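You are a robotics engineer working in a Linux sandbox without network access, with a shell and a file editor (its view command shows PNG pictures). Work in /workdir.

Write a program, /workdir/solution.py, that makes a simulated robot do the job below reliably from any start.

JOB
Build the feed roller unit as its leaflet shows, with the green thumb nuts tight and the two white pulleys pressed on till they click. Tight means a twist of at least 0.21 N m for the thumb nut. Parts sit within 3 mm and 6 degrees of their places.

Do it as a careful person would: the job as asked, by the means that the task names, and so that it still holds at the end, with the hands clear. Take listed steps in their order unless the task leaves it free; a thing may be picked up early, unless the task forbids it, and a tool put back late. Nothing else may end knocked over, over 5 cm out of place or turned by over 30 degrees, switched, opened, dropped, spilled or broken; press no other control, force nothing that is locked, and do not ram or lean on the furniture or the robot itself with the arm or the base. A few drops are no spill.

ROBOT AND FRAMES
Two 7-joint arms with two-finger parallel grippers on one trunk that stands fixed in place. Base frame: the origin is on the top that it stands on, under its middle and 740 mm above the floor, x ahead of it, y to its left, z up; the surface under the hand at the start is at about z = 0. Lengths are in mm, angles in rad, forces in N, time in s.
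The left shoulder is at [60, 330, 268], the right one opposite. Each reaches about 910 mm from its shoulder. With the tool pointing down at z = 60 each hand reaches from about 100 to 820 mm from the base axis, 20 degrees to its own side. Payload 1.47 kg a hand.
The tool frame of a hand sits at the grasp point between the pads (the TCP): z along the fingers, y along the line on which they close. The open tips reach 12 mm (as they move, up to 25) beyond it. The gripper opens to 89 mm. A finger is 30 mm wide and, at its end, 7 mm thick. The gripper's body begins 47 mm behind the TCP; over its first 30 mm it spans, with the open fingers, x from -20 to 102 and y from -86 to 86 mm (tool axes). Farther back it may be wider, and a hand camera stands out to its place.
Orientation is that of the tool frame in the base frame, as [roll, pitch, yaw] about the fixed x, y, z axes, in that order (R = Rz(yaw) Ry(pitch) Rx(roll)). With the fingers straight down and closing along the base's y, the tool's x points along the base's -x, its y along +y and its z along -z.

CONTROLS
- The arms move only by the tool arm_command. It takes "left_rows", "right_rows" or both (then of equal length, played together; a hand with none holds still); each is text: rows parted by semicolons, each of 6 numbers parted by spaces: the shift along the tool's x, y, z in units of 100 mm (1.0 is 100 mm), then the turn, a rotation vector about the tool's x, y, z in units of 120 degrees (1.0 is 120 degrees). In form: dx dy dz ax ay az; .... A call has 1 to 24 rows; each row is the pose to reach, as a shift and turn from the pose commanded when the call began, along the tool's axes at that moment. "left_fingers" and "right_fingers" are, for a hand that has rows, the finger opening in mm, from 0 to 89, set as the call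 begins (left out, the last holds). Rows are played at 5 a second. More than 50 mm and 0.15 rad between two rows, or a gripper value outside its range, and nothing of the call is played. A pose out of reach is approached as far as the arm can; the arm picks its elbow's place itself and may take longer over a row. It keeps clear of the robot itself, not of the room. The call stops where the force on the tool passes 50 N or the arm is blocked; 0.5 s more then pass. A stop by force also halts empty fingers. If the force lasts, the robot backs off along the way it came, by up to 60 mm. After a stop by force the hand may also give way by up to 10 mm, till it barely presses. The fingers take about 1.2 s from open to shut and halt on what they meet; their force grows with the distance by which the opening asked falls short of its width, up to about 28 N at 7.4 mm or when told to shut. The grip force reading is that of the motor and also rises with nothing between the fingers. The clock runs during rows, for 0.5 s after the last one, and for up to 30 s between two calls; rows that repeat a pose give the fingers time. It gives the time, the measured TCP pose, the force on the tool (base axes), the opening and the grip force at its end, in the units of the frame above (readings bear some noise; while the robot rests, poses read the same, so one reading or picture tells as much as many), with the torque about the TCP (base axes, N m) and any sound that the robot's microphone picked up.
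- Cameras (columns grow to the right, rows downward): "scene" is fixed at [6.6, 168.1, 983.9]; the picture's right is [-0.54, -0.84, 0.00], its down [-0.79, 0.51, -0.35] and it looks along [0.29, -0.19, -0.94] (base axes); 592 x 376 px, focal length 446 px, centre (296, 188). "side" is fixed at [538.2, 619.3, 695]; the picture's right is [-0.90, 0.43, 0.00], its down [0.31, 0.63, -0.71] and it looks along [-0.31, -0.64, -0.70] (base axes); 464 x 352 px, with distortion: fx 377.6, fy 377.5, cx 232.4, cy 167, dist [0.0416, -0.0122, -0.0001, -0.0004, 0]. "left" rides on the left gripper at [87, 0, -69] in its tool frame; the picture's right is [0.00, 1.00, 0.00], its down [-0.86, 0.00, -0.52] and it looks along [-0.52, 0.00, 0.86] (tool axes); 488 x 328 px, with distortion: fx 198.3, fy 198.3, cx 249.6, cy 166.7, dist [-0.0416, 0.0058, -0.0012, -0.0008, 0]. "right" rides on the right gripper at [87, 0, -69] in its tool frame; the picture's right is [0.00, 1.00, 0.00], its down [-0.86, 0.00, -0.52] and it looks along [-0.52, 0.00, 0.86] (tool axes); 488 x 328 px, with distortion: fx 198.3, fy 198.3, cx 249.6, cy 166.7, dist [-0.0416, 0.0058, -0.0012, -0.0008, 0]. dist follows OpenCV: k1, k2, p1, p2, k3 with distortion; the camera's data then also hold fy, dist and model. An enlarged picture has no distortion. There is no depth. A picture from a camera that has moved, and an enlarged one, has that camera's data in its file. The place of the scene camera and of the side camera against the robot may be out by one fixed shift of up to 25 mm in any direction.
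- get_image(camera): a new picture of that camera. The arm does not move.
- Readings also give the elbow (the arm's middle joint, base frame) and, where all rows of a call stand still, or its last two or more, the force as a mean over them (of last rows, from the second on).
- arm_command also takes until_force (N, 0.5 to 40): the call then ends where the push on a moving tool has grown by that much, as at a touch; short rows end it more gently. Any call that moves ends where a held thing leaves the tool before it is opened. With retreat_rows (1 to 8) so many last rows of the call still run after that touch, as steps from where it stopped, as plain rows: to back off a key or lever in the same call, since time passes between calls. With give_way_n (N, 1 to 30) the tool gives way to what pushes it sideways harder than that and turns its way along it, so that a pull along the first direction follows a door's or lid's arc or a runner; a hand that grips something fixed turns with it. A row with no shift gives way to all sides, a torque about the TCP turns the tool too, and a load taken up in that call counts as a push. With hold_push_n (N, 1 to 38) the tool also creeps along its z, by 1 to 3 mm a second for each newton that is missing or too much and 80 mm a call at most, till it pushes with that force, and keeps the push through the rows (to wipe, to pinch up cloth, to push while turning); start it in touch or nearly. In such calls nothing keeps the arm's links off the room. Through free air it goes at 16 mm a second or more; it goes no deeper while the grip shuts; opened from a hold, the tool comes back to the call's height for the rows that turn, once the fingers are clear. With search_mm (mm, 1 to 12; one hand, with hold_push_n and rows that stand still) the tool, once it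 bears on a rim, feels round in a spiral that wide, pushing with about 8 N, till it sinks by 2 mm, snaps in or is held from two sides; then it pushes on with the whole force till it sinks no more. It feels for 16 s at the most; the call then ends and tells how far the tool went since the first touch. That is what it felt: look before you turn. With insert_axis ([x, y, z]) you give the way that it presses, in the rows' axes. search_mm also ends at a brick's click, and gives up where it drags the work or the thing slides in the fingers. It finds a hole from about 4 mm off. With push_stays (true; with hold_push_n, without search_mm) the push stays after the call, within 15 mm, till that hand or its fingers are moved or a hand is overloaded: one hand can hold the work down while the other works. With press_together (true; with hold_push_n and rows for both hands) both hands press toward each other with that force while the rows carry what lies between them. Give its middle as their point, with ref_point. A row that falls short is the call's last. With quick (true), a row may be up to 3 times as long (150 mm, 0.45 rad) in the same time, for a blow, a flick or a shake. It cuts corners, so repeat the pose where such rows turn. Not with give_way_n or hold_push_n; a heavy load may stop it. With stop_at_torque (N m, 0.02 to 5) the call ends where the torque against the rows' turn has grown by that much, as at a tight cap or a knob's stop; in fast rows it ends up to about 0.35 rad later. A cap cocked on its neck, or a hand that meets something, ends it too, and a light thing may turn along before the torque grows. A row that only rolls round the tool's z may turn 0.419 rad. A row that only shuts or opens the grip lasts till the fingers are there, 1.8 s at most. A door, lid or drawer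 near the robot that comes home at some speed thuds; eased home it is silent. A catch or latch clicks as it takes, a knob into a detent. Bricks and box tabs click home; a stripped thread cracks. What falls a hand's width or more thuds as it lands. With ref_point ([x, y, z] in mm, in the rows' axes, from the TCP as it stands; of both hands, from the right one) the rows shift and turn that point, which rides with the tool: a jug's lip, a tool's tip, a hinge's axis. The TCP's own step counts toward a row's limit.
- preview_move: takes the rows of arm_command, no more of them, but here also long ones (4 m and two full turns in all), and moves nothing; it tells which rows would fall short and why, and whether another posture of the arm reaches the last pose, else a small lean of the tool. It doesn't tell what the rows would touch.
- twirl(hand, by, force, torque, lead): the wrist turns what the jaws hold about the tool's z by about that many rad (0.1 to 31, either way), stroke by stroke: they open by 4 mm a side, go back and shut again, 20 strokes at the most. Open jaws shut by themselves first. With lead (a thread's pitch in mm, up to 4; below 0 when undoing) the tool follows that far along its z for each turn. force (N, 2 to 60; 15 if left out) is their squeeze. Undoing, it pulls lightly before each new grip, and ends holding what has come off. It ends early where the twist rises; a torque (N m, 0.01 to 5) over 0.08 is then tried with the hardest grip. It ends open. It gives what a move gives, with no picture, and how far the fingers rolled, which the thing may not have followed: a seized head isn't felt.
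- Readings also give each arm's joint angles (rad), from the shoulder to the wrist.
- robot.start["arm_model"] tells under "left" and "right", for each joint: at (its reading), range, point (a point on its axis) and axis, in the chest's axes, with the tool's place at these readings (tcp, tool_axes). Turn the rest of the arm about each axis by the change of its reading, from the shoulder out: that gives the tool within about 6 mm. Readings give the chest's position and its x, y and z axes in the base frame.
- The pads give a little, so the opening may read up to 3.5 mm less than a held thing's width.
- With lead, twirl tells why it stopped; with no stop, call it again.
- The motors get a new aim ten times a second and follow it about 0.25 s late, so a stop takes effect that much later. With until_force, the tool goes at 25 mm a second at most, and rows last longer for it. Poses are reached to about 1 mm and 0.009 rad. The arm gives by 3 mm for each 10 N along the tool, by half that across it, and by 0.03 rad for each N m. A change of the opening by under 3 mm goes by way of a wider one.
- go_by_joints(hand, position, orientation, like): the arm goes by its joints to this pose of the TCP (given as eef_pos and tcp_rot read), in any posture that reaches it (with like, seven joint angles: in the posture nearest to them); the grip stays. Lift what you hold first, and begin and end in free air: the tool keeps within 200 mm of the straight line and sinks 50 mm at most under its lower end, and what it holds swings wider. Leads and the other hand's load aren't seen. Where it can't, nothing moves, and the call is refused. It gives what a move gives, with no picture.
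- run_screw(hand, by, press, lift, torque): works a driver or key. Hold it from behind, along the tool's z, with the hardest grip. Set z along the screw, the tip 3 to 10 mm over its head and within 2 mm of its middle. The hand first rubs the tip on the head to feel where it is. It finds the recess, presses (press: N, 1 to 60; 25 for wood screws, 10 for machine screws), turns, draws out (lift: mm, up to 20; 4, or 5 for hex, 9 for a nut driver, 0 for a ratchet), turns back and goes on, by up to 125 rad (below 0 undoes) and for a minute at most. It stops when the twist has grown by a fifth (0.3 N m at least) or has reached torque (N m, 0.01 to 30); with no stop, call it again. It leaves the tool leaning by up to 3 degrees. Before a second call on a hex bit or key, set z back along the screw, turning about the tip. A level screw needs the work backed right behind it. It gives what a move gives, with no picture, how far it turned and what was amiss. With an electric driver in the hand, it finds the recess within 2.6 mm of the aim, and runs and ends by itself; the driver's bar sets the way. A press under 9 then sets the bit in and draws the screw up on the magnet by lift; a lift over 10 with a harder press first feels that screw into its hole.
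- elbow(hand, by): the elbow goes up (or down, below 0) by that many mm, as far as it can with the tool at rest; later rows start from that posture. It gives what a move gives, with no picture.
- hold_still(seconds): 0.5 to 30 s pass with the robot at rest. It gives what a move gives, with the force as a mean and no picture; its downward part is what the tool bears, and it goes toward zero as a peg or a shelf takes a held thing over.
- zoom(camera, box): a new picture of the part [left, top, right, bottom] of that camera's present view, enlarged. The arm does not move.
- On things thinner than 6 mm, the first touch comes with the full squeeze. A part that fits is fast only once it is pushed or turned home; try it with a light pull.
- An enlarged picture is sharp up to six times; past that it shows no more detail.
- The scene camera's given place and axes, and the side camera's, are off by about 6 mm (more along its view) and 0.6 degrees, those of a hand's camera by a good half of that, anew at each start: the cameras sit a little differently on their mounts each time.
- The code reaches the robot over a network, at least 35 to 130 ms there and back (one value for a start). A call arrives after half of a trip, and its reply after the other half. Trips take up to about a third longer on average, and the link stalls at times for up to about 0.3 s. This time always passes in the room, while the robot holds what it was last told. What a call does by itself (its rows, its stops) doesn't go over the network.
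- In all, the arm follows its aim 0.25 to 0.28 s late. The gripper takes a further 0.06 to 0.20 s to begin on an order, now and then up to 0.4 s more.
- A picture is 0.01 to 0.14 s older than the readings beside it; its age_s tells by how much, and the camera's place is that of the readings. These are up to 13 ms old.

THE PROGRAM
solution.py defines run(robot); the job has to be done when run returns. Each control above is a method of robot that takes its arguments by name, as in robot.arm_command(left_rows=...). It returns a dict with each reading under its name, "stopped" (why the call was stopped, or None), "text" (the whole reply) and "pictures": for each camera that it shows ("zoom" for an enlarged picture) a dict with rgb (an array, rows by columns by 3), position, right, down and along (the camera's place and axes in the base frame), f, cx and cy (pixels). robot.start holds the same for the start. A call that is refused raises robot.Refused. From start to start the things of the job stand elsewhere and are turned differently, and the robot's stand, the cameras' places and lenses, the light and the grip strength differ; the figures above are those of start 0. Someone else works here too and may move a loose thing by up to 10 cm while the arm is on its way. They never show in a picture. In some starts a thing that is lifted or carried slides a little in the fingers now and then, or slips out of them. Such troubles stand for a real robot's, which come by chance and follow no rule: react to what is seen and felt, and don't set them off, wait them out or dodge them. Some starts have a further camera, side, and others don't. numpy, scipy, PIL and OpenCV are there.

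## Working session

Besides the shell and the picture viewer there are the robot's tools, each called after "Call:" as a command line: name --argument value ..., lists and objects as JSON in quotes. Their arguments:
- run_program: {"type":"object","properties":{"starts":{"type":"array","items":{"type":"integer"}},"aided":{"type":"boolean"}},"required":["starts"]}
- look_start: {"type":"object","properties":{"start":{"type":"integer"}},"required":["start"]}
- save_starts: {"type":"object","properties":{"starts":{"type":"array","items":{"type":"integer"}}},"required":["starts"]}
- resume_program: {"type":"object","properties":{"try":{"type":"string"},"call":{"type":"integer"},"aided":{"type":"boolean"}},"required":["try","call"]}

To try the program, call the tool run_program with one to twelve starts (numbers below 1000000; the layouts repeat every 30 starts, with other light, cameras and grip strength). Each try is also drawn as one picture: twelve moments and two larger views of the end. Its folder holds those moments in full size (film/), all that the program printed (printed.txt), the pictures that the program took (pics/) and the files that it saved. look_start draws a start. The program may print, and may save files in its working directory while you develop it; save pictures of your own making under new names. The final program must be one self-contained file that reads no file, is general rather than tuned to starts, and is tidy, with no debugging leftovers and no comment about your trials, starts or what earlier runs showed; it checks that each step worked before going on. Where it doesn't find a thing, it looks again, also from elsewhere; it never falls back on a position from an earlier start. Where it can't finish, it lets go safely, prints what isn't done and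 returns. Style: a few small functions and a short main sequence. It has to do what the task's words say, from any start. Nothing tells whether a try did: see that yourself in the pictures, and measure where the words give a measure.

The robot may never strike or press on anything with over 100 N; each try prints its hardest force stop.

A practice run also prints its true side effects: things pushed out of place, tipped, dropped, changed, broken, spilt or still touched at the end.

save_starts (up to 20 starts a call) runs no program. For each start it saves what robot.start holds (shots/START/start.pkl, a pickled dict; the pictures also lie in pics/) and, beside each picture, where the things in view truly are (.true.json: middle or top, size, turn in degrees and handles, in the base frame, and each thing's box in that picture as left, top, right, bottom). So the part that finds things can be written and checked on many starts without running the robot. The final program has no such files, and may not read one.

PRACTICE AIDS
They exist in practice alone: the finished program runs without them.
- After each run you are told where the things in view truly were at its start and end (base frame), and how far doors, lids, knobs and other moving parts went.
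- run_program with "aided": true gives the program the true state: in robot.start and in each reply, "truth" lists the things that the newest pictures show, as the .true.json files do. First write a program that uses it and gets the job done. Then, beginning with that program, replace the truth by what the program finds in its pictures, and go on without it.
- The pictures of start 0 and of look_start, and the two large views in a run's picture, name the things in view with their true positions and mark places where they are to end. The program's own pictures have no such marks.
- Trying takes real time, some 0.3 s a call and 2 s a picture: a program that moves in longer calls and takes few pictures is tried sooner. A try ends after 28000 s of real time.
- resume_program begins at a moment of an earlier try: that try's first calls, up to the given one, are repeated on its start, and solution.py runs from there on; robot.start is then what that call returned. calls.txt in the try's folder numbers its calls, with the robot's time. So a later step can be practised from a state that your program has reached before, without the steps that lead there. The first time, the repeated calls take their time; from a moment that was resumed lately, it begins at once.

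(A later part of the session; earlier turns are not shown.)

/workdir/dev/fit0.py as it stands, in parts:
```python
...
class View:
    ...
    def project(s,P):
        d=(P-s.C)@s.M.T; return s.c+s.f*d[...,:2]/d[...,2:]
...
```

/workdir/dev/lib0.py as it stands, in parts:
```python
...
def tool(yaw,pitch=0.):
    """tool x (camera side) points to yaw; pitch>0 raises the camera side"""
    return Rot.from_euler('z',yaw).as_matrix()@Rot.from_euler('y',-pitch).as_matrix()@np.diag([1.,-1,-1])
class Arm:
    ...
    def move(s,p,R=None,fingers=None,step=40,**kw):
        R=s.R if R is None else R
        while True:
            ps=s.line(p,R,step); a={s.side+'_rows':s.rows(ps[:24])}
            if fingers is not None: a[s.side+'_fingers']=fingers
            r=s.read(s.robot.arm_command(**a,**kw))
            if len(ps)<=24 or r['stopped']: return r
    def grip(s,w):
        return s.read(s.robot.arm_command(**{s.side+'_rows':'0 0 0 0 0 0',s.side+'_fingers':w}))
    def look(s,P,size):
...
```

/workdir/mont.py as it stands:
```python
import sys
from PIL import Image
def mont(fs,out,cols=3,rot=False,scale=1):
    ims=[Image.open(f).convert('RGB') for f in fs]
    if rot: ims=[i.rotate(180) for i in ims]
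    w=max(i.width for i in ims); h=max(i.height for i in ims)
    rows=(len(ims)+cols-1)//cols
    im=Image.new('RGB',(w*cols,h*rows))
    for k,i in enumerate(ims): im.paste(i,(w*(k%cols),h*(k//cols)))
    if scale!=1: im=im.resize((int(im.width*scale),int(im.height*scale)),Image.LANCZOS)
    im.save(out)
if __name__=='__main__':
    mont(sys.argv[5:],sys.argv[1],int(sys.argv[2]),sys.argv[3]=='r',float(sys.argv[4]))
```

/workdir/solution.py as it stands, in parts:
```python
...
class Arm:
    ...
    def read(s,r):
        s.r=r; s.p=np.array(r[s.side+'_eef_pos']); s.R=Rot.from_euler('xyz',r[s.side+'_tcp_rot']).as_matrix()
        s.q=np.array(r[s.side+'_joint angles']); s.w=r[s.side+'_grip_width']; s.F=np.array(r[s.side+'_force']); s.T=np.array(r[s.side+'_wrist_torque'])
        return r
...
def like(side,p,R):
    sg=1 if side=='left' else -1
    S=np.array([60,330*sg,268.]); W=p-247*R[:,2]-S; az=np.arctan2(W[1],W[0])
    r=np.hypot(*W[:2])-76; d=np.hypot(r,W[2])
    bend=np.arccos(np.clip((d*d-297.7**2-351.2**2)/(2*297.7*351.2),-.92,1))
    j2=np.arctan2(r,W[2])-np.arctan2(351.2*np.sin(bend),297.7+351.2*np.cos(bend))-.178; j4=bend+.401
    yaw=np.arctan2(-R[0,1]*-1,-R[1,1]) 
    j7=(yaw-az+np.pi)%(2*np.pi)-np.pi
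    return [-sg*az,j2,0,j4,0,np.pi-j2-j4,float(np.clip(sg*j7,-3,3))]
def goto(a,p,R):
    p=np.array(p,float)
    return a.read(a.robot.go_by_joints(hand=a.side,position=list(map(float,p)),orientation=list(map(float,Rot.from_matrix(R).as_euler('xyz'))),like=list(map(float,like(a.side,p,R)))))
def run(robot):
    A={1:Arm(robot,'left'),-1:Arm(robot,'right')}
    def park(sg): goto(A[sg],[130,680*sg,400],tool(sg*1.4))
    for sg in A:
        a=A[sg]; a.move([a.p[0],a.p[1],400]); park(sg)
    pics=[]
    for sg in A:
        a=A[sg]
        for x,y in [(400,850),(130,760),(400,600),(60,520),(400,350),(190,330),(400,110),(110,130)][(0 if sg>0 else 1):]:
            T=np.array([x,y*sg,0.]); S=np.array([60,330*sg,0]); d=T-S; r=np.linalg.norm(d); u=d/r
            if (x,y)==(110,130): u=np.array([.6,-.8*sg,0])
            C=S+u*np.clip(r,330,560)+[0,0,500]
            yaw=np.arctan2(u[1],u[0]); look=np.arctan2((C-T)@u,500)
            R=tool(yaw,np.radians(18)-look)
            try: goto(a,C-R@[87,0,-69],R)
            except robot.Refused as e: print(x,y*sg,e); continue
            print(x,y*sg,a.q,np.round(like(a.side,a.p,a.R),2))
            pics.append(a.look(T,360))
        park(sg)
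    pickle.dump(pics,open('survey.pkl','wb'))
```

Call:
run_program --starts '[3]'

```text
start 3: the program ran to its end; ended at 44 s after 36 calls; force stops 0; side effects: none; picture: runs/007_start3/film.png
truly, at the start (base frame, mm): bronze bush middle [79.0, 77.0, 9.0], turned -96.0 degrees; roller shaft middle [331.0, 252.0, 75.0], turned 90.0 degrees; feed roller middle [244.0, 473.0, 11.0], turned 54.0 degrees; feed roller middle [115.0, 156.0, 11.0], turned -66.0 degrees; short sleeve middle [312.0, 466.0, 15.0], turned 45.0 degrees; long pillar middle [331.0, 364.0, 52.0], turned 90.0 degrees; bronze bush middle [120.0, 82.0, 9.0], turned 7.0 degrees; bronze bush middle [385.0, -106.0, 11.0], turned 90.0 degrees; roller shaft middle [353.0, -28.0, 75.0], turned 86.0 degrees; feed roller middle [297.0, -100.0, 19.0], turned 56.0 degrees; feed roller middle [266.0, 129.0, 15.0], turned -79.0 degrees; short sleeve middle [-11.0, 171.0, 15.0], turned -78.0 degrees; long pillar middle [346.0, -139.0, 52.0], turned 86.0 degrees; bronze bush middle [262.0, -191.0, 9.0], turned -99.0 degrees; top plate middle [320.0, 108.0, 5.0], turned -76.0 degrees; thumb nut middle [220.0, 404.0, 15.0], turned 177.0 degrees
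truly, at the end (base frame, mm): bronze bush middle [79.0, 77.0, 9.0], turned -96.0 degrees; roller shaft middle [331.0, 252.0, 75.0], turned 90.0 degrees; feed roller middle [244.0, 473.0, 11.0], turned 54.0 degrees; feed roller middle [115.0, 156.0, 11.0], turned -66.0 degrees; short sleeve middle [312.0, 466.0, 15.0], turned 45.0 degrees; long pillar middle [331.0, 364.0, 52.0], turned 90.0 degrees; bronze bush middle [120.0, 82.0, 9.0], turned 7.0 degrees; bronze bush middle [385.0, -106.0, 11.0], turned 90.0 degrees; roller shaft middle [353.0, -28.0, 75.0], turned 86.0 degrees; feed roller middle [297.0, -100.0, 19.0], turned 56.0 degrees; feed roller middle [266.0, 129.0, 15.0], turned -79.0 degrees; short sleeve middle [-11.0, 171.0, 15.0], turned -78.0 degrees; long pillar middle [346.0, -139.0, 52.0], turned 86.0 degrees; bronze bush middle [262.0, -191.0, 9.0], turned -99.0 degrees; top plate middle [320.0, 108.0, 5.0], turned -76.0 degrees; thumb nut middle [220.0, 404.0, 15.0], turned 177.0 degrees
400 850 [-0.504 -0.241 -0.424  1.929 -0.143  1.004  0.103] [-0.99 -0.23  0.    1.85  0.    1.52  0.  ]
130 760 [-1.047 -0.604 -0.243  2.149 -0.187  1.274  0.168] [-1.41 -0.57  0.    2.08  0.    1.64  0.  ]
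400 600 [-0.314 -0.609 -0.239  2.15  -0.185  1.276  0.162] [-0.67 -0.58  0.    2.08  0.    1.64  0.  ]
60 520 [-1.515 -0.735 -0.028  2.084 -0.023  1.751  0.031] [-1.57 -0.73  0.    2.07  0.    1.8   0.  ]
400 350 [ 0.257 -0.918 -0.155  2.316 -0.185  1.429  0.199] [-0.06 -0.88  0.    2.24  0.    1.78  0.  ]
190 330 [-0.002 -0.654  0.002  1.986 -0.003  1.871 -0.003] [ 0.   -0.66  0.    2.01  0.    1.8  -0.  ]
400 110 [ 0.248 -0.703  0.204  2.211  0.18   1.314 -0.166] [ 0.58 -0.67  0.    2.14  0.    1.67  0.01]
110 130 [ 0.894 -0.737  0.021  2.086  0.009  1.747 -0.017] [ 0.93 -0.73  0.    2.07  0.    1.8   0.01]
130 -760 [-1.051 -0.6   -0.243  2.143 -0.185  1.281  0.162] [-1.41 -0.57  0.    2.07  0.    1.64 -0.  ]
400 -600 [-0.316 -0.611 -0.236  2.154 -0.185  1.276  0.168] [-0.67 -0.58  0.    2.08  0.    1.64  0.  ]
60 -520 [-1.515 -0.737 -0.028  2.086 -0.021  1.749  0.03 ] [-1.57 -0.73  0.    2.07  0.    1.8   0.  ]
400 -350 [ 0.258 -0.916 -0.157  2.318 -0.187  1.428  0.201] [-0.06 -0.88  0.    2.24  0.    1.78  0.  ]
190 -330 [ 0.    -0.651  0.     1.984  0.     1.873  0.003] [ 0.   -0.66  0.    2.    0.    1.79  0.  ]
400 -110 [ 0.25  -0.7    0.206  2.21   0.178  1.316 -0.161] [ 0.58 -0.67  0.    2.14  0.    1.67  0.01]
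110 -130 [ 0.897 -0.74   0.017  2.089  0.01   1.745 -0.012] [ 0.93 -0.74  0.    2.08  0.    1.8   0.01]
```

```bash
cd /workdir; python3 mont.py v/a.png 4 n 0.9 runs/007_start3/pics/*zoom.png
```

```text
(no output)
```

View /workdir/v/a.png

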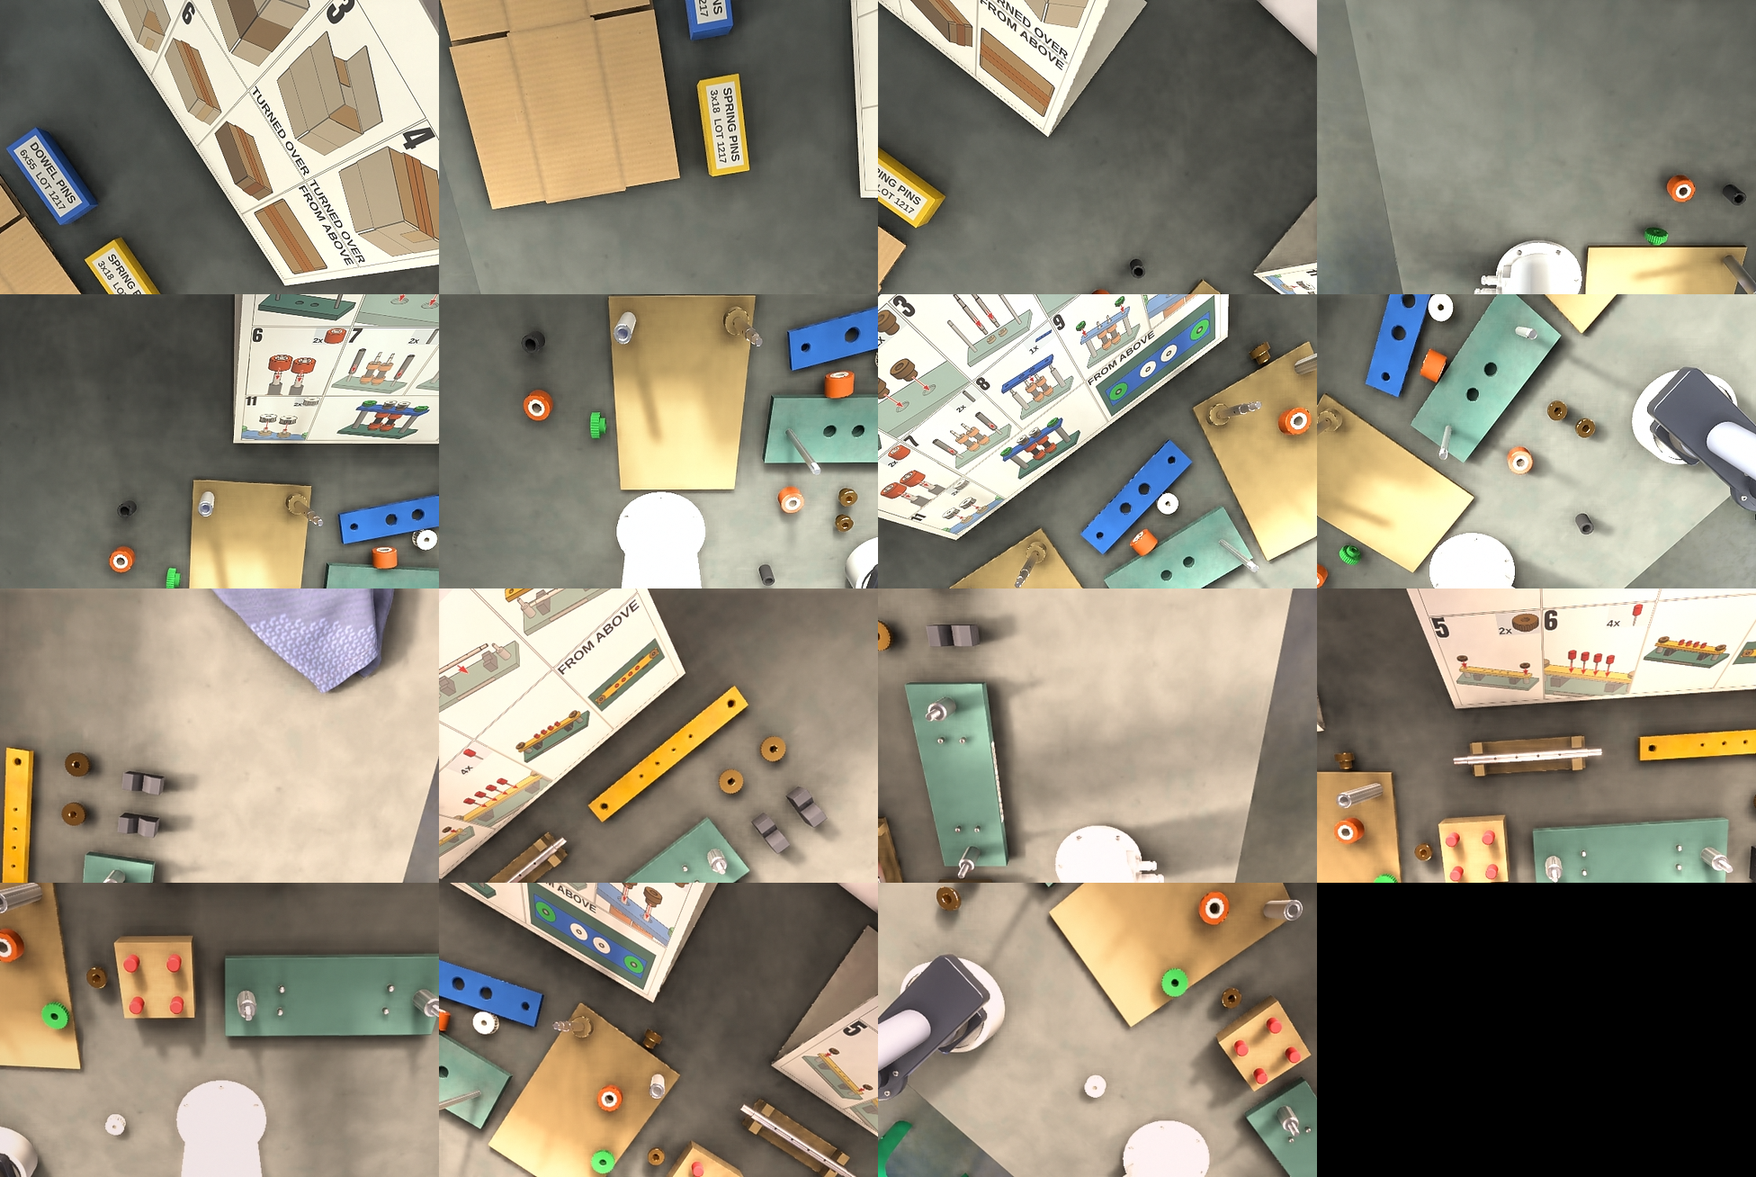

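```bash
cd /workdir; python3 - <<'EOF'
s=open('solution.py').read()
s=s.replace("            print(x,y*sg,a.q,np.round(like(a.side,a.p,a.R),2))\n","")
s=s.replace("np.pi-j2-j4,","np.pi-j2-j4-np.arcsin(R[:2,2]@[np.cos(az),np.sin(az)]),")
open('solution.py','w').write(s)
EOF
```

```text
(no output)
```

Call:
run_program --starts '[7,8,9,13,21,23,24,27]'

```text
start 7: the program ran to its end; ended at 43 s after 36 calls; force stops 0; side effects: none; picture: runs/008_start7/film.png
truly, at the start (base frame, mm): bronze bush middle [237.0, 37.0, 9.0], turned 82.0 degrees; roller shaft middle [382.0, -148.0, 75.0], turned 90.0 degrees; feed roller middle [96.0, -147.0, 11.0], turned -45.0 degrees; feed roller middle [335.0, -242.0, 11.0], turned -49.0 degrees; short sleeve middle [445.0, -100.0, 15.0], turned 56.0 degrees; long pillar middle [382.0, -36.0, 52.0], turned 90.0 degrees; bronze bush middle [118.0, 54.0, 9.0], turned -178.0 degrees; bronze bush middle [423.0, -361.0, 9.0], turned -1.0 degrees; roller shaft middle [315.0, -427.0, 75.0], turned 92.0 degrees; feed roller middle [113.0, -432.0, 19.0], turned -75.0 degrees; feed roller middle [271.0, -545.0, 19.0], turned -26.0 degrees; short sleeve middle [333.0, -485.0, 23.0], turned -76.0 degrees; long pillar middle [319.0, -539.0, 52.0], turned 92.0 degrees; bronze bush middle [250.0, -495.0, 17.0], turned -179.0 degrees; top plate middle [382.0, -290.0, 5.0], turned -90.0 degrees; thumb nut middle [175.0, -218.0, 8.0], turned -130.0 degrees
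truly, at the end (base frame, mm): bronze bush middle [237.0, 37.0, 9.0], turned 82.0 degrees; roller shaft middle [382.0, -148.0, 75.0], turned 90.0 degrees; feed roller middle [96.0, -147.0, 11.0], turned -45.0 degrees; feed roller middle [335.0, -242.0, 11.0], turned -49.0 degrees; short sleeve middle [445.0, -100.0, 15.0], turned 56.0 degrees; long pillar middle [382.0, -36.0, 52.0], turned 90.0 degrees; bronze bush middle [118.0, 54.0, 9.0], turned -178.0 degrees; bronze bush middle [423.0, -361.0, 9.0], turned -1.0 degrees; roller shaft middle [315.0, -427.0, 75.0], turned 92.0 degrees; feed roller middle [113.0, -432.0, 19.0], turned -75.0 degrees; feed roller middle [271.0, -545.0, 19.0], turned -26.0 degrees; short sleeve middle [333.0, -485.0, 23.0], turned -76.0 degrees; long pillar middle [319.0, -539.0, 52.0], turned 92.0 degrees; bronze bush middle [250.0, -495.0, 17.0], turned -179.0 degrees; top plate middle [382.0, -290.0, 5.0], turned -90.0 degrees; thumb nut middle [175.0, -218.0, 8.0], turned -130.0 degrees

start 8: the program ran to its end; ended at 43 s after 36 calls; force stops 0; side effects: none; picture: runs/008_start8/film.png
truly, at the start (base frame, mm): bronze bush middle [95.0, 232.0, 9.0], turned 78.0 degrees; roller shaft middle [381.0, 152.0, 75.0], turned 90.0 degrees; feed roller middle [98.0, 35.0, 11.0], turned -67.0 degrees; feed roller middle [403.0, 340.0, 11.0], turned -128.0 degrees; short sleeve middle [388.0, 98.0, 9.0], turned 17.0 degrees; long pillar middle [381.0, 264.0, 52.0], turned 90.0 degrees; bronze bush middle [371.0, 216.0, 17.0], turned -25.0 degrees; bronze bush middle [321.0, -263.0, 11.0], turned 1.0 degrees; roller shaft middle [372.0, -117.0, 75.0], turned 91.0 degrees; feed roller middle [432.0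, -160.0, 11.0], turned 12.0 degrees; feed roller middle [123.0, -196.0, 11.0], turned -177.0 degrees; short sleeve middle [364.0, -50.0, 15.0], turned 1.0 degrees; long pillar middle [375.0, -229.0, 52.0], turned 91.0 degrees; bronze bush middle [249.0, -184.0, 17.0], turned 153.0 degrees; top plate middle [426.0, 8.0, 5.0], turned -91.0 degrees; thumb nut middle [487.0, 312.0, 8.0], turned -146.0 degrees
truly, at the end (base frame, mm): bronze bush middle [95.0, 232.0, 9.0], turned 78.0 degrees; roller shaft middle [381.0, 152.0, 75.0], turned 90.0 degrees; feed roller middle [98.0, 35.0, 11.0], turned -67.0 degrees; feed roller middle [403.0, 340.0, 11.0], turned -128.0 degrees; short sleeve middle [388.0, 98.0, 9.0], turned 17.0 degrees; long pillar middle [381.0, 264.0, 52.0], turned 90.0 degrees; bronze bush middle [371.0, 216.0, 17.0], turned -25.0 degrees; bronze bush middle [321.0, -263.0, 11.0], turned 1.0 degrees; roller shaft middle [372.0, -117.0, 75.0], turned 91.0 degrees; feed roller middle [432.0, -160.0, 11.0], turned 12.0 degrees; feed roller middle [123.0, -196.0, 11.0], turned -177.0 degrees; short sleeve middle [364.0, -50.0, 15.0], turned 1.0 degrees; long pillar middle [375.0, -229.0, 52.0], turned 91.0 degrees; bronze bush middle [249.0, -184.0, 17.0], turned 153.0 degrees; top plate middle [426.0, 8.0, 5.0], turned -91.0 degrees; thumb nut middle [487.0, 312.0, 8.0], turned -146.0 degrees

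start 9: the program ran to its end; ended at 45 s after 36 calls; force stops 0; side effects: none; picture: runs/008_start9/film.png
truly, at the start (base frame, mm): bronze bush middle [221.0, 438.0, 17.0], turned -45.0 degrees; roller shaft middle [328.0, 316.0, 75.0], turned 92.0 degrees; feed roller middle [342.0, 491.0, 11.0], turned 127.0 degrees; feed roller middle [53.0, 430.0, 11.0], turned -91.0 degrees; short sleeve middle [368.0, 228.0, 15.0], turned 116.0 degrees; long pillar middle [324.0, 428.0, 52.0], turned 92.0 degrees; bronze bush middle [113.0, 155.0, 9.0], turned 27.0 degrees; bronze bush middle [275.0, 266.0, 10.0], turned -118.0 degrees; roller shaft middle [266.0, 30.0, 75.0], turned 99.0 degrees; feed roller middle [295.0, 128.0, 21.0], turned 124.0 degrees; feed roller middle [430.0, -114.0, 11.0], turned 164.0 degrees; short sleeve middle [360.0, 114.0, 15.0], turned 75.0 degrees; long pillar middle [283.0, -81.0, 52.0], turned 99.0 degrees; bronze bush middle [60.0, 84.0, 9.0], turned -132.0 degrees; top plate middle [309.0, 173.0, 5.0], turned -88.0 degrees; thumb nut middle [42.0, 202.0, 8.0], turned -28.0 degrees
truly, at the end (base frame, mm): bronze bush middle [221.0, 438.0, 17.0], turned -45.0 degrees; roller shaft middle [328.0, 316.0, 75.0], turned 92.0 degrees; feed roller middle [342.0, 491.0, 11.0], turned 127.0 degrees; feed roller middle [53.0, 430.0, 11.0], turned -91.0 degrees; short sleeve middle [368.0, 228.0, 15.0], turned 116.0 degrees; long pillar middle [324.0, 428.0, 52.0], turned 92.0 degrees; bronze bush middle [113.0, 155.0, 9.0], turned 27.0 degrees; bronze bush middle [275.0, 266.0, 10.0], turned -118.0 degrees; roller shaft middle [266.0, 30.0, 75.0], turned 99.0 degrees; feed roller middle [295.0, 128.0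, 21.0], turned 124.0 degrees; feed roller middle [430.0, -114.0, 11.0], turned 164.0 degrees; short sleeve middle [360.0, 114.0, 15.0], turned 75.0 degrees; long pillar middle [283.0, -81.0, 52.0], turned 99.0 degrees; bronze bush middle [60.0, 84.0, 9.0], turned -132.0 degrees; top plate middle [309.0, 173.0, 5.0], turned -88.0 degrees; thumb nut middle [42.0, 202.0, 8.0], turned -28.0 degrees

start 13: the program ran to its end; ended at 44 s after 36 calls; force stops 0; side effects: none; picture: runs/008_start13/film.png
truly, at the start (base frame, mm): bronze bush middle [443.0, 529.0, 9.0], turned 69.0 degrees; roller shaft middle [382.0, 652.0, 75.0], turned 90.0 degrees; feed roller middle [92.0, 782.0, 11.0], turned -95.0 degrees; feed roller middle [231.0, 753.0, 19.0], turned -93.0 degrees; short sleeve middle [442.0, 727.0, 15.0], turned -107.0 degrees; long pillar middle [382.0, 764.0, 52.0], turned 90.0 degrees; bronze bush middle [338.0, 840.0, 9.0], turned 56.0 degrees; bronze bush middle [147.0, 571.0, 9.0], turned 80.0 degrees; roller shaft middle [356.0, 362.0, 75.0], turned 85.0 degrees; feed roller middle [299.0, 298.0, 19.0], turned 53.0 degrees; feed roller middle [196.0, 161.0, 11.0], turned -49.0 degrees; short sleeve middle [171.0, 457.0, 15.0], turned 100.0 degrees; long pillar middle [346.0, 250.0, 52.0], turned 85.0 degrees; bronze bush middle [385.0, 300.0, 11.0], turned -94.0 degrees; top plate middle [392.0, 535.0, 5.0], turned -90.0 degrees; thumb nut middle [123.0, 632.0, 8.0], turned 147.0 degrees
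truly, at the end (base frame, mm): bronze bush middle [443.0, 529.0, 9.0], turned 69.0 degrees; roller shaft middle [382.0, 652.0, 75.0], turned 90.0 degrees; feed roller middle [92.0, 782.0, 11.0], turned -95.0 degrees; feed roller middle [231.0, 753.0, 19.0], turned -93.0 degrees; short sleeve middle [442.0, 727.0, 15.0], turned -107.0 degrees; long pillar middle [382.0, 764.0, 52.0], turned 90.0 degrees; bronze bush middle [338.0, 840.0, 9.0], turned 56.0 degrees; bronze bush middle [147.0, 571.0, 9.0], turned 80.0 degrees; roller shaft middle [356.0, 362.0, 75.0], turned 85.0 degrees; feed roller middle [299.0, 298.0, 19.0], turned 53.0 degrees; feed roller middle [196.0, 161.0, 11.0], turned -49.0 degrees; short sleeve middle [171.0, 457.0, 15.0], turned 100.0 degrees; long pillar middle [346.0, 250.0, 52.0], turned 85.0 degrees; bronze bush middle [385.0, 300.0, 11.0], turned -94.0 degrees; top plate middle [392.0, 535.0, 5.0], turned -90.0 degrees; thumb nut middle [123.0, 632.0, 8.0], turned 147.0 degrees

start 21: the program ran to its end; ended at 43 s after 36 calls; force stops 0; side effects: none; picture: runs/008_start21/film.png
truly, at the start (base frame, mm): bronze bush middle [123.0, 64.0, 9.0], turned 0.0 degrees; roller shaft middle [381.0, 152.0, 75.0], turned 90.0 degrees; feed roller middle [76.0, 210.0, 11.0], turned 178.0 degrees; feed roller middle [439.0, 93.0, 11.0], turned -11.0 degrees; short sleeve middle [100.0, 121.0, 15.0], turned 114.0 degrees; long pillar middle [381.0, 264.0, 52.0], turned 90.0 degrees; bronze bush middle [400.0, 57.0, 10.0], turned -79.0 degrees; bronze bush middle [319.0, -252.0, 17.0], turned -92.0 degrees; roller shaft middle [379.0, -172.0, 75.0], turned 87.0 degrees; feed roller middle [451.0, -42.0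, 11.0], turned 89.0 degrees; feed roller middle [113.0, -224.0, 11.0], turned 118.0 degrees; short sleeve middle [164.0, 41.0, 15.0], turned 138.0 degrees; long pillar middle [372.0, -283.0, 52.0], turned 87.0 degrees; bronze bush middle [125.0, -142.0, 9.0], turned -154.0 degrees; top plate middle [362.0, -27.0, 5.0], turned -91.0 degrees; thumb nut middle [349.0, 211.0, 16.0], turned 34.0 degrees
truly, at the end (base frame, mm): bronze bush middle [123.0, 64.0, 9.0], turned 0.0 degrees; roller shaft middle [381.0, 152.0, 75.0], turned 90.0 degrees; feed roller middle [76.0, 210.0, 11.0], turned 178.0 degrees; feed roller middle [439.0, 93.0, 11.0], turned -11.0 degrees; short sleeve middle [100.0, 121.0, 15.0], turned 114.0 degrees; long pillar middle [381.0, 264.0, 52.0], turned 90.0 degrees; bronze bush middle [400.0, 57.0, 10.0], turned -79.0 degrees; bronze bush middle [319.0, -252.0, 17.0], turned -92.0 degrees; roller shaft middle [379.0, -172.0, 75.0], turned 87.0 degrees; feed roller middle [451.0, -42.0, 11.0], turned 89.0 degrees; feed roller middle [113.0, -224.0, 11.0], turned 118.0 degrees; short sleeve middle [164.0, 41.0, 15.0], turned 138.0 degrees; long pillar middle [372.0, -283.0, 52.0], turned 87.0 degrees; bronze bush middle [125.0, -142.0, 9.0], turned -154.0 degrees; top plate middle [362.0, -27.0, 5.0], turned -91.0 degrees; thumb nut middle [349.0, 211.0, 16.0], turned 34.0 degrees

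start 23: the program ran to its end; ended at 47 s after 36 calls; force stops 0; side effects: none; picture: runs/008_start23/film.png
truly, at the start (base frame, mm): bronze bush middle [434.0, 525.0, 9.0], turned -91.0 degrees; roller shaft middle [381.0, 552.0, 75.0], turned 90.0 degrees; feed roller middle [344.0, 473.0, 11.0], turned -124.0 degrees; feed roller middle [261.0, 676.0, 19.0], turned -10.0 degrees; short sleeve middle [8.0, 492.0, 15.0], turned 165.0 degrees; long pillar middle [381.0, 664.0, 52.0], turned 90.0 degrees; bronze bush middle [64.0, 542.0, 9.0], turned -3.0 degrees; bronze bush middle [167.0, 468.0, 9.0], turned -26.0 degrees; roller shaft middle [381.0, 268.0, 75.0], turned 90.0 degrees; feed roller middle [-6.0, 226.0, 11.0], turned -74.0 degrees; feed roller middle [425.0, 249.0, 11.0], turned -175.0 degrees; short sleeve middle [92.0, 448.0, 15.0], turned 47.0 degrees; long pillar middle [381.0, 156.0, 52.0], turned 90.0 degrees; bronze bush middle [518.0, 151.0, 9.0], turned -93.0 degrees; top plate middle [415.0, 385.0, 5.0], turned -84.0 degrees; thumb nut middle [345.0, 406.0, 8.0], turned 150.0 degrees
truly, at the end (base frame, mm): bronze bush middle [434.0, 525.0, 9.0], turned -91.0 degrees; roller shaft middle [381.0, 552.0, 75.0], turned 90.0 degrees; feed roller middle [344.0, 473.0, 11.0], turned -124.0 degrees; feed roller middle [261.0, 676.0, 19.0], turned -10.0 degrees; short sleeve middle [8.0, 492.0, 15.0], turned 165.0 degrees; long pillar middle [381.0, 664.0, 52.0], turned 90.0 degrees; bronze bush middle [64.0, 542.0, 9.0], turned -3.0 degrees; bronze bush middle [167.0, 468.0, 9.0], turned -26.0 degrees; roller shaft middle [381.0, 268.0, 75.0], turned 90.0 degrees; feed roller middle [-6.0, 226.0, 11.0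], turned -74.0 degrees; feed roller middle [425.0, 249.0, 11.0], turned -175.0 degrees; short sleeve middle [92.0, 448.0, 15.0], turned 47.0 degrees; long pillar middle [381.0, 156.0, 52.0], turned 90.0 degrees; bronze bush middle [518.0, 151.0, 9.0], turned -93.0 degrees; top plate middle [415.0, 385.0, 5.0], turned -84.0 degrees; thumb nut middle [345.0, 406.0, 8.0], turned 150.0 degrees

start 24: the program ran to its end; ended at 47 s after 36 calls; force stops 0; side effects: none; picture: runs/008_start24/film.png
truly, at the start (base frame, mm): bronze bush middle [360.0, 233.0, 17.0], turned -58.0 degrees; roller shaft middle [346.0, 155.0, 75.0], turned 96.0 degrees; feed roller middle [383.0, 76.0, 11.0], turned -141.0 degrees; feed roller middle [82.0, 44.0, 11.0], turned -157.0 degrees; short sleeve middle [56.0, 155.0, 15.0], turned -102.0 degrees; long pillar middle [335.0, 266.0, 52.0], turned 96.0 degrees; bronze bush middle [287.0, 33.0, 9.0], turned -150.0 degrees; bronze bush middle [95.0, -63.0, 9.0], turned 62.0 degrees; roller shaft middle [332.0, -182.0, 75.0], turned 90.0 degrees; feed roller middle [181.0, -215.0, 19.0], turned -55.0 degrees; feed roller middle [251.0, -321.0, 17.0], turned 10.0 degrees; short sleeve middle [26.0, -201.0, 15.0], turned 23.0 degrees; long pillar middle [332.0, -294.0, 52.0], turned 90.0 degrees; bronze bush middle [426.0, -318.0, 9.0], turned 159.0 degrees; top plate middle [356.0, -44.0, 5.0], turned -98.0 degrees; thumb nut middle [70.0, 205.0, 8.0], turned -25.0 degrees
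truly, at the end (base frame, mm): bronze bush middle [360.0, 233.0, 17.0], turned -58.0 degrees; roller shaft middle [346.0, 155.0, 75.0], turned 96.0 degrees; feed roller middle [383.0, 76.0, 11.0], turned -141.0 degrees; feed roller middle [82.0, 44.0, 11.0], turned -157.0 degrees; short sleeve middle [56.0, 155.0, 15.0], turned -102.0 degrees; long pillar middle [335.0, 266.0, 52.0], turned 96.0 degrees; bronze bush middle [287.0, 33.0, 9.0], turned -150.0 degrees; bronze bush middle [95.0, -63.0, 9.0], turned 62.0 degrees; roller shaft middle [332.0, -182.0, 75.0], turned 90.0 degrees; feed roller middle [181.0, -215.0, 19.0], turned -55.0 degrees; feed roller middle [251.0, -321.0, 17.0], turned 10.0 degrees; short sleeve middle [26.0, -201.0, 15.0], turned 23.0 degrees; long pillar middle [332.0, -294.0, 52.0], turned 90.0 degrees; bronze bush middle [426.0, -318.0, 9.0], turned 159.0 degrees; top plate middle [356.0, -44.0, 5.0], turned -98.0 degrees; thumb nut middle [70.0, 205.0, 8.0], turned -25.0 degrees

start 27: the program ran to its end; ended at 44 s after 36 calls; force stops 0; side effects: none; picture: runs/008_start27/film.png
truly, at the start (base frame, mm): bronze bush middle [553.0, 26.0, 9.0], turned 158.0 degrees; roller shaft middle [382.0, -48.0, 75.0], turned 90.0 degrees; feed roller middle [170.0, -287.0, 11.0], turned -177.0 degrees; feed roller middle [438.0, -73.0, 11.0], turned 6.0 degrees; short sleeve middle [116.0, 117.0, 15.0], turned 80.0 degrees; long pillar middle [381.0, 64.0, 52.0], turned 90.0 degrees; bronze bush middle [141.0, -11.0, 9.0], turned -119.0 degrees; bronze bush middle [326.0, -351.0, 17.0], turned -62.0 degrees; roller shaft middle [410.0, -349.0, 75.0], turned 93.0 degrees; feed roller middle [114.0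, -430.0, 11.0], turned 152.0 degrees; feed roller middle [442.0, -137.0, 11.0], turned -177.0 degrees; short sleeve middle [350.0, -151.0, 25.0], turned -130.0 degrees; long pillar middle [415.0, -460.0, 52.0], turned 93.0 degrees; bronze bush middle [247.0, -408.0, 17.0], turned 134.0 degrees; top plate middle [367.0, -187.0, 5.0], turned -81.0 degrees; thumb nut middle [346.0, 127.0, 8.0], turned -88.0 degrees
truly, at the end (base frame, mm): bronze bush middle [553.0, 26.0, 9.0], turned 158.0 degrees; roller shaft middle [382.0, -48.0, 75.0], turned 90.0 degrees; feed roller middle [170.0, -287.0, 11.0], turned -177.0 degrees; feed roller middle [438.0, -73.0, 11.0], turned 6.0 degrees; short sleeve middle [116.0, 117.0, 15.0], turned 80.0 degrees; long pillar middle [381.0, 64.0, 52.0], turned 90.0 degrees; bronze bush middle [141.0, -11.0, 9.0], turned -119.0 degrees; bronze bush middle [326.0, -351.0, 17.0], turned -62.0 degrees; roller shaft middle [410.0, -349.0, 75.0], turned 93.0 degrees; feed roller middle [114.0, -430.0, 11.0], turned 152.0 degrees; feed roller middle [442.0, -137.0, 11.0], turned -177.0 degrees; short sleeve middle [350.0, -151.0, 25.0], turned -130.0 degrees; long pillar middle [415.0, -460.0, 52.0], turned 93.0 degrees; bronze bush middle [247.0, -408.0, 17.0], turned 134.0 degrees; top plate middle [367.0, -187.0, 5.0], turned -81.0 degrees; thumb nut middle [346.0, 127.0, 8.0], turned -88.0 degrees
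```

```bash
ls /workdir/runs
```

```text
003_start0
004_start0
005_start0
006_start0
007_start3
008_start13
008_start21
008_start23
008_start24
008_start27
008_start7
008_start8
008_start9
```

```bash
cd /workdir
cd dev; cat > truth.py <<'EOF'
import json,glob
def truth(s):
    th={}
    for f in glob.glob(f'/workdir/shots/{s%30}/pics/*.true.json'):
        for t in json.load(open(f))['things']: th[(t['name'],tuple(t['centre']))]=t
    return [dict(t,kind=t['name'].split()[1]) for t in th.values()]
EOF
cat > t_crops.py <<'EOF'
from fit0 import *
from truth import *
from PIL import Image
import re
rows=[]
for f in sorted(glob.glob('../runs/00[78]_*/survey.pkl')):
    s=int(re.search(r'start(\d+)',f)[1]); V=[View(p) for p in pickle.load(open(f,'rb'))]; row=[]
    for t in sorted(truth(s),key=lambda t:t['kind']):
        if t['kind']=='plate': continue
        c=np.array(t['centre']); 
        if t['kind'] in('shaft','pillar'): c[2]=t['foot_top_z'][1]-20
        v=min(V,key=lambda v:np.abs((v.project(c)-[244,163])/[244,163]).max() if (c-v.C)@v.M[2]>0 else 9)
        u=v.project(c); row.append(cv2.resize(cv2.getRectSubPix(v.rgb,(56,56),tuple(map(float,u))),(112,112),interpolation=cv2.INTER_CUBIC))
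    rows.append(np.hstack(row))
Image.fromarray(np.vstack(rows)).save('../v/a.png')
EOF
python3 t_crops.py
```

```text
(no output)
```

View /workdir/v/a.png

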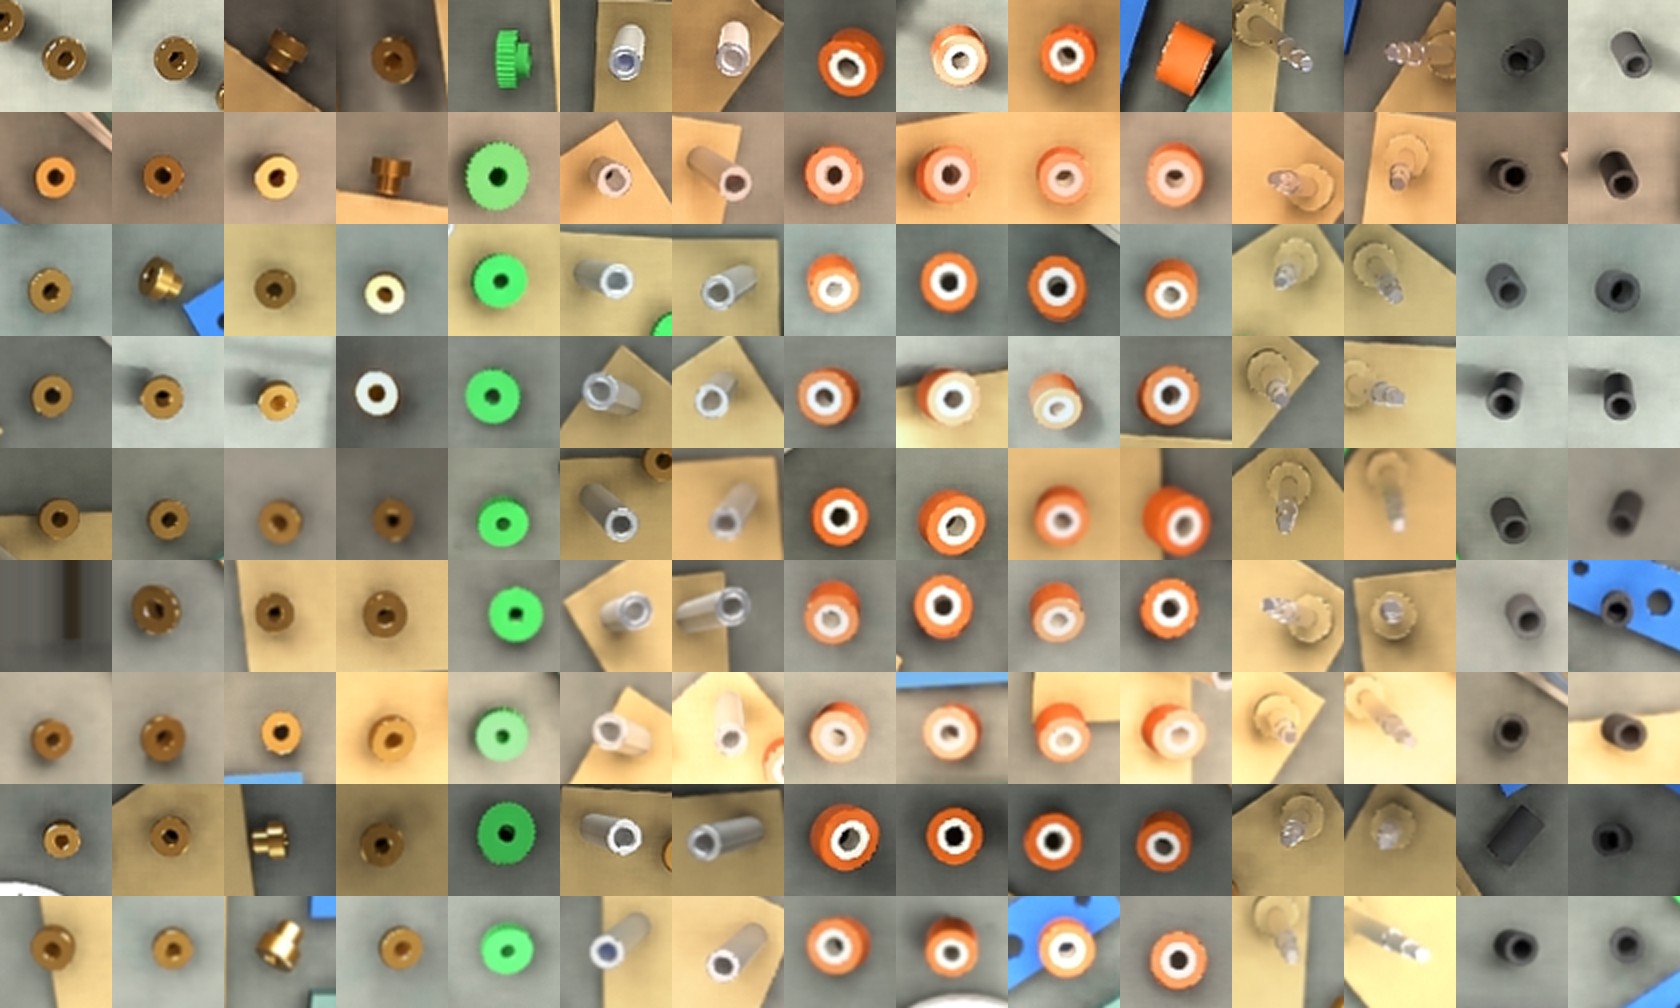

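```bash
cd /workdir/dev; cat > t_mos.py <<'EOF'
from fit0 import *
from truth import *
from PIL import Image
import re
ims=[]
for f in sorted(glob.glob('../runs/00[78]_*/survey.pkl'))[:6]:
    s=int(re.search(r'start(\d+)',f)[1]); V=[View(p) for p in pickle.load(open(f,'rb'))]
    y0=np.mean([t['centre'][1] for t in truth(s) if t['kind']=='shaft'])
    X,Y=np.meshgrid(np.arange(620,-80,-1.5),np.arange(y0+460,y0-460,-1.5),indexing='ij'); G=np.dstack([X,Y,0*X])
    best=np.full(X.shape,9.); im=np.zeros(X.shape+(3,),np.uint8)
    for v in V:
        u=v.project(G).astype(np.float32); c=np.abs((u-[244,163])/[244,163]).max(2); ok=(c<1)&(c<best)
        im[ok]=cv2.remap(v.rgb,u[...,0],u[...,1],1)[ok]; best[ok]=c[ok]
    for x in range(0,601,100): cv2.putText(im,str(x),(0,int((620-x)/1.5)),0,.4,(255,0,0)); im[int((620-x)/1.5),:25]=255
    cv2.putText(im,'%d y0=%d'%(s,y0),(250,455),0,.6,(255,0,0))
    ims.append(im[:466,:613])
Image.fromarray(np.vstack([np.hstack(ims[:3]),np.hstack(ims[3:])])).save('../v/a.png')
EOF
python3 t_mos.py
```

```text
(no output)
```

View /workdir/v/a.png

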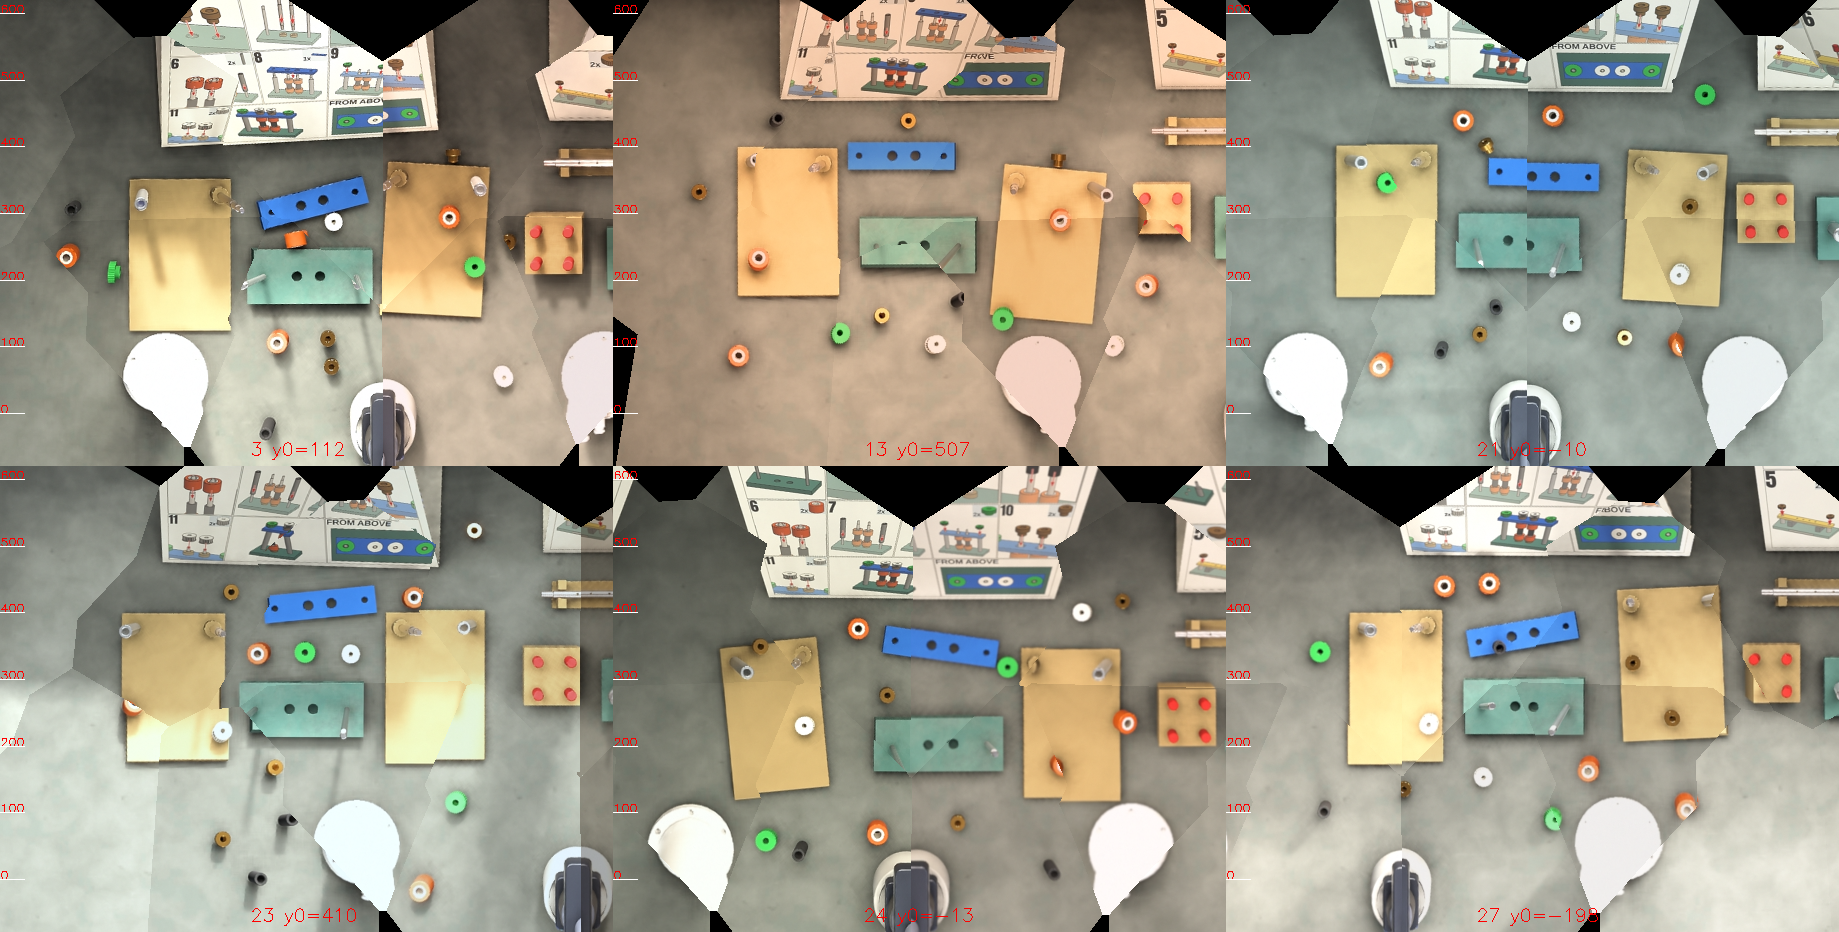

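```bash
cd /workdir
cat dev/lib0.py > solution.py; sed -n '/^def like/,/^def run/p' runs/008_start7/solution.py | head -n -1 >> solution.py; cat >> solution.py <<'EOF'
def run(robot):
    L,Rt=Arm(robot,'left'),Arm(robot,'right')
    L.move([L.p[0],L.p[1],400]); Rt.move([Rt.p[0],Rt.p[1],400])
    pics=[]
    # left camera looks level along -y
    goto(L,[250,250,330],tool(-np.pi/2,np.radians(90+20)))
    for yaw,w in((0,89),(0,50),(0,30),(np.pi/2*.999,30)):
        goto(Rt,[250,-50,300],tool(yaw)); Rt.grip(w)
        pic=L.look([250,-50,400],300); pic['o']=(Rt.p,Rt.R,Rt.w); pics.append(pic)
        pic=L.look([250,-50,320],120); pic['o']=(Rt.p,Rt.R,Rt.w); pics.append(pic)
    goto(Rt,[130,-680,400],tool(-1.4))
    goto(L,[330,60,250],tool(np.radians(-170),np.radians(90))); pics.append(L.look([0,0,150],400))
    goto(L,[380,250,250],tool(np.radians(-150),np.radians(90))); pics.append(L.look([0,0,150],400))
    pics.append(L.look([60,-330,150],400))
    pickle.dump(pics,open('g.pkl','wb'))
EOF
```

```text
(no output)
```

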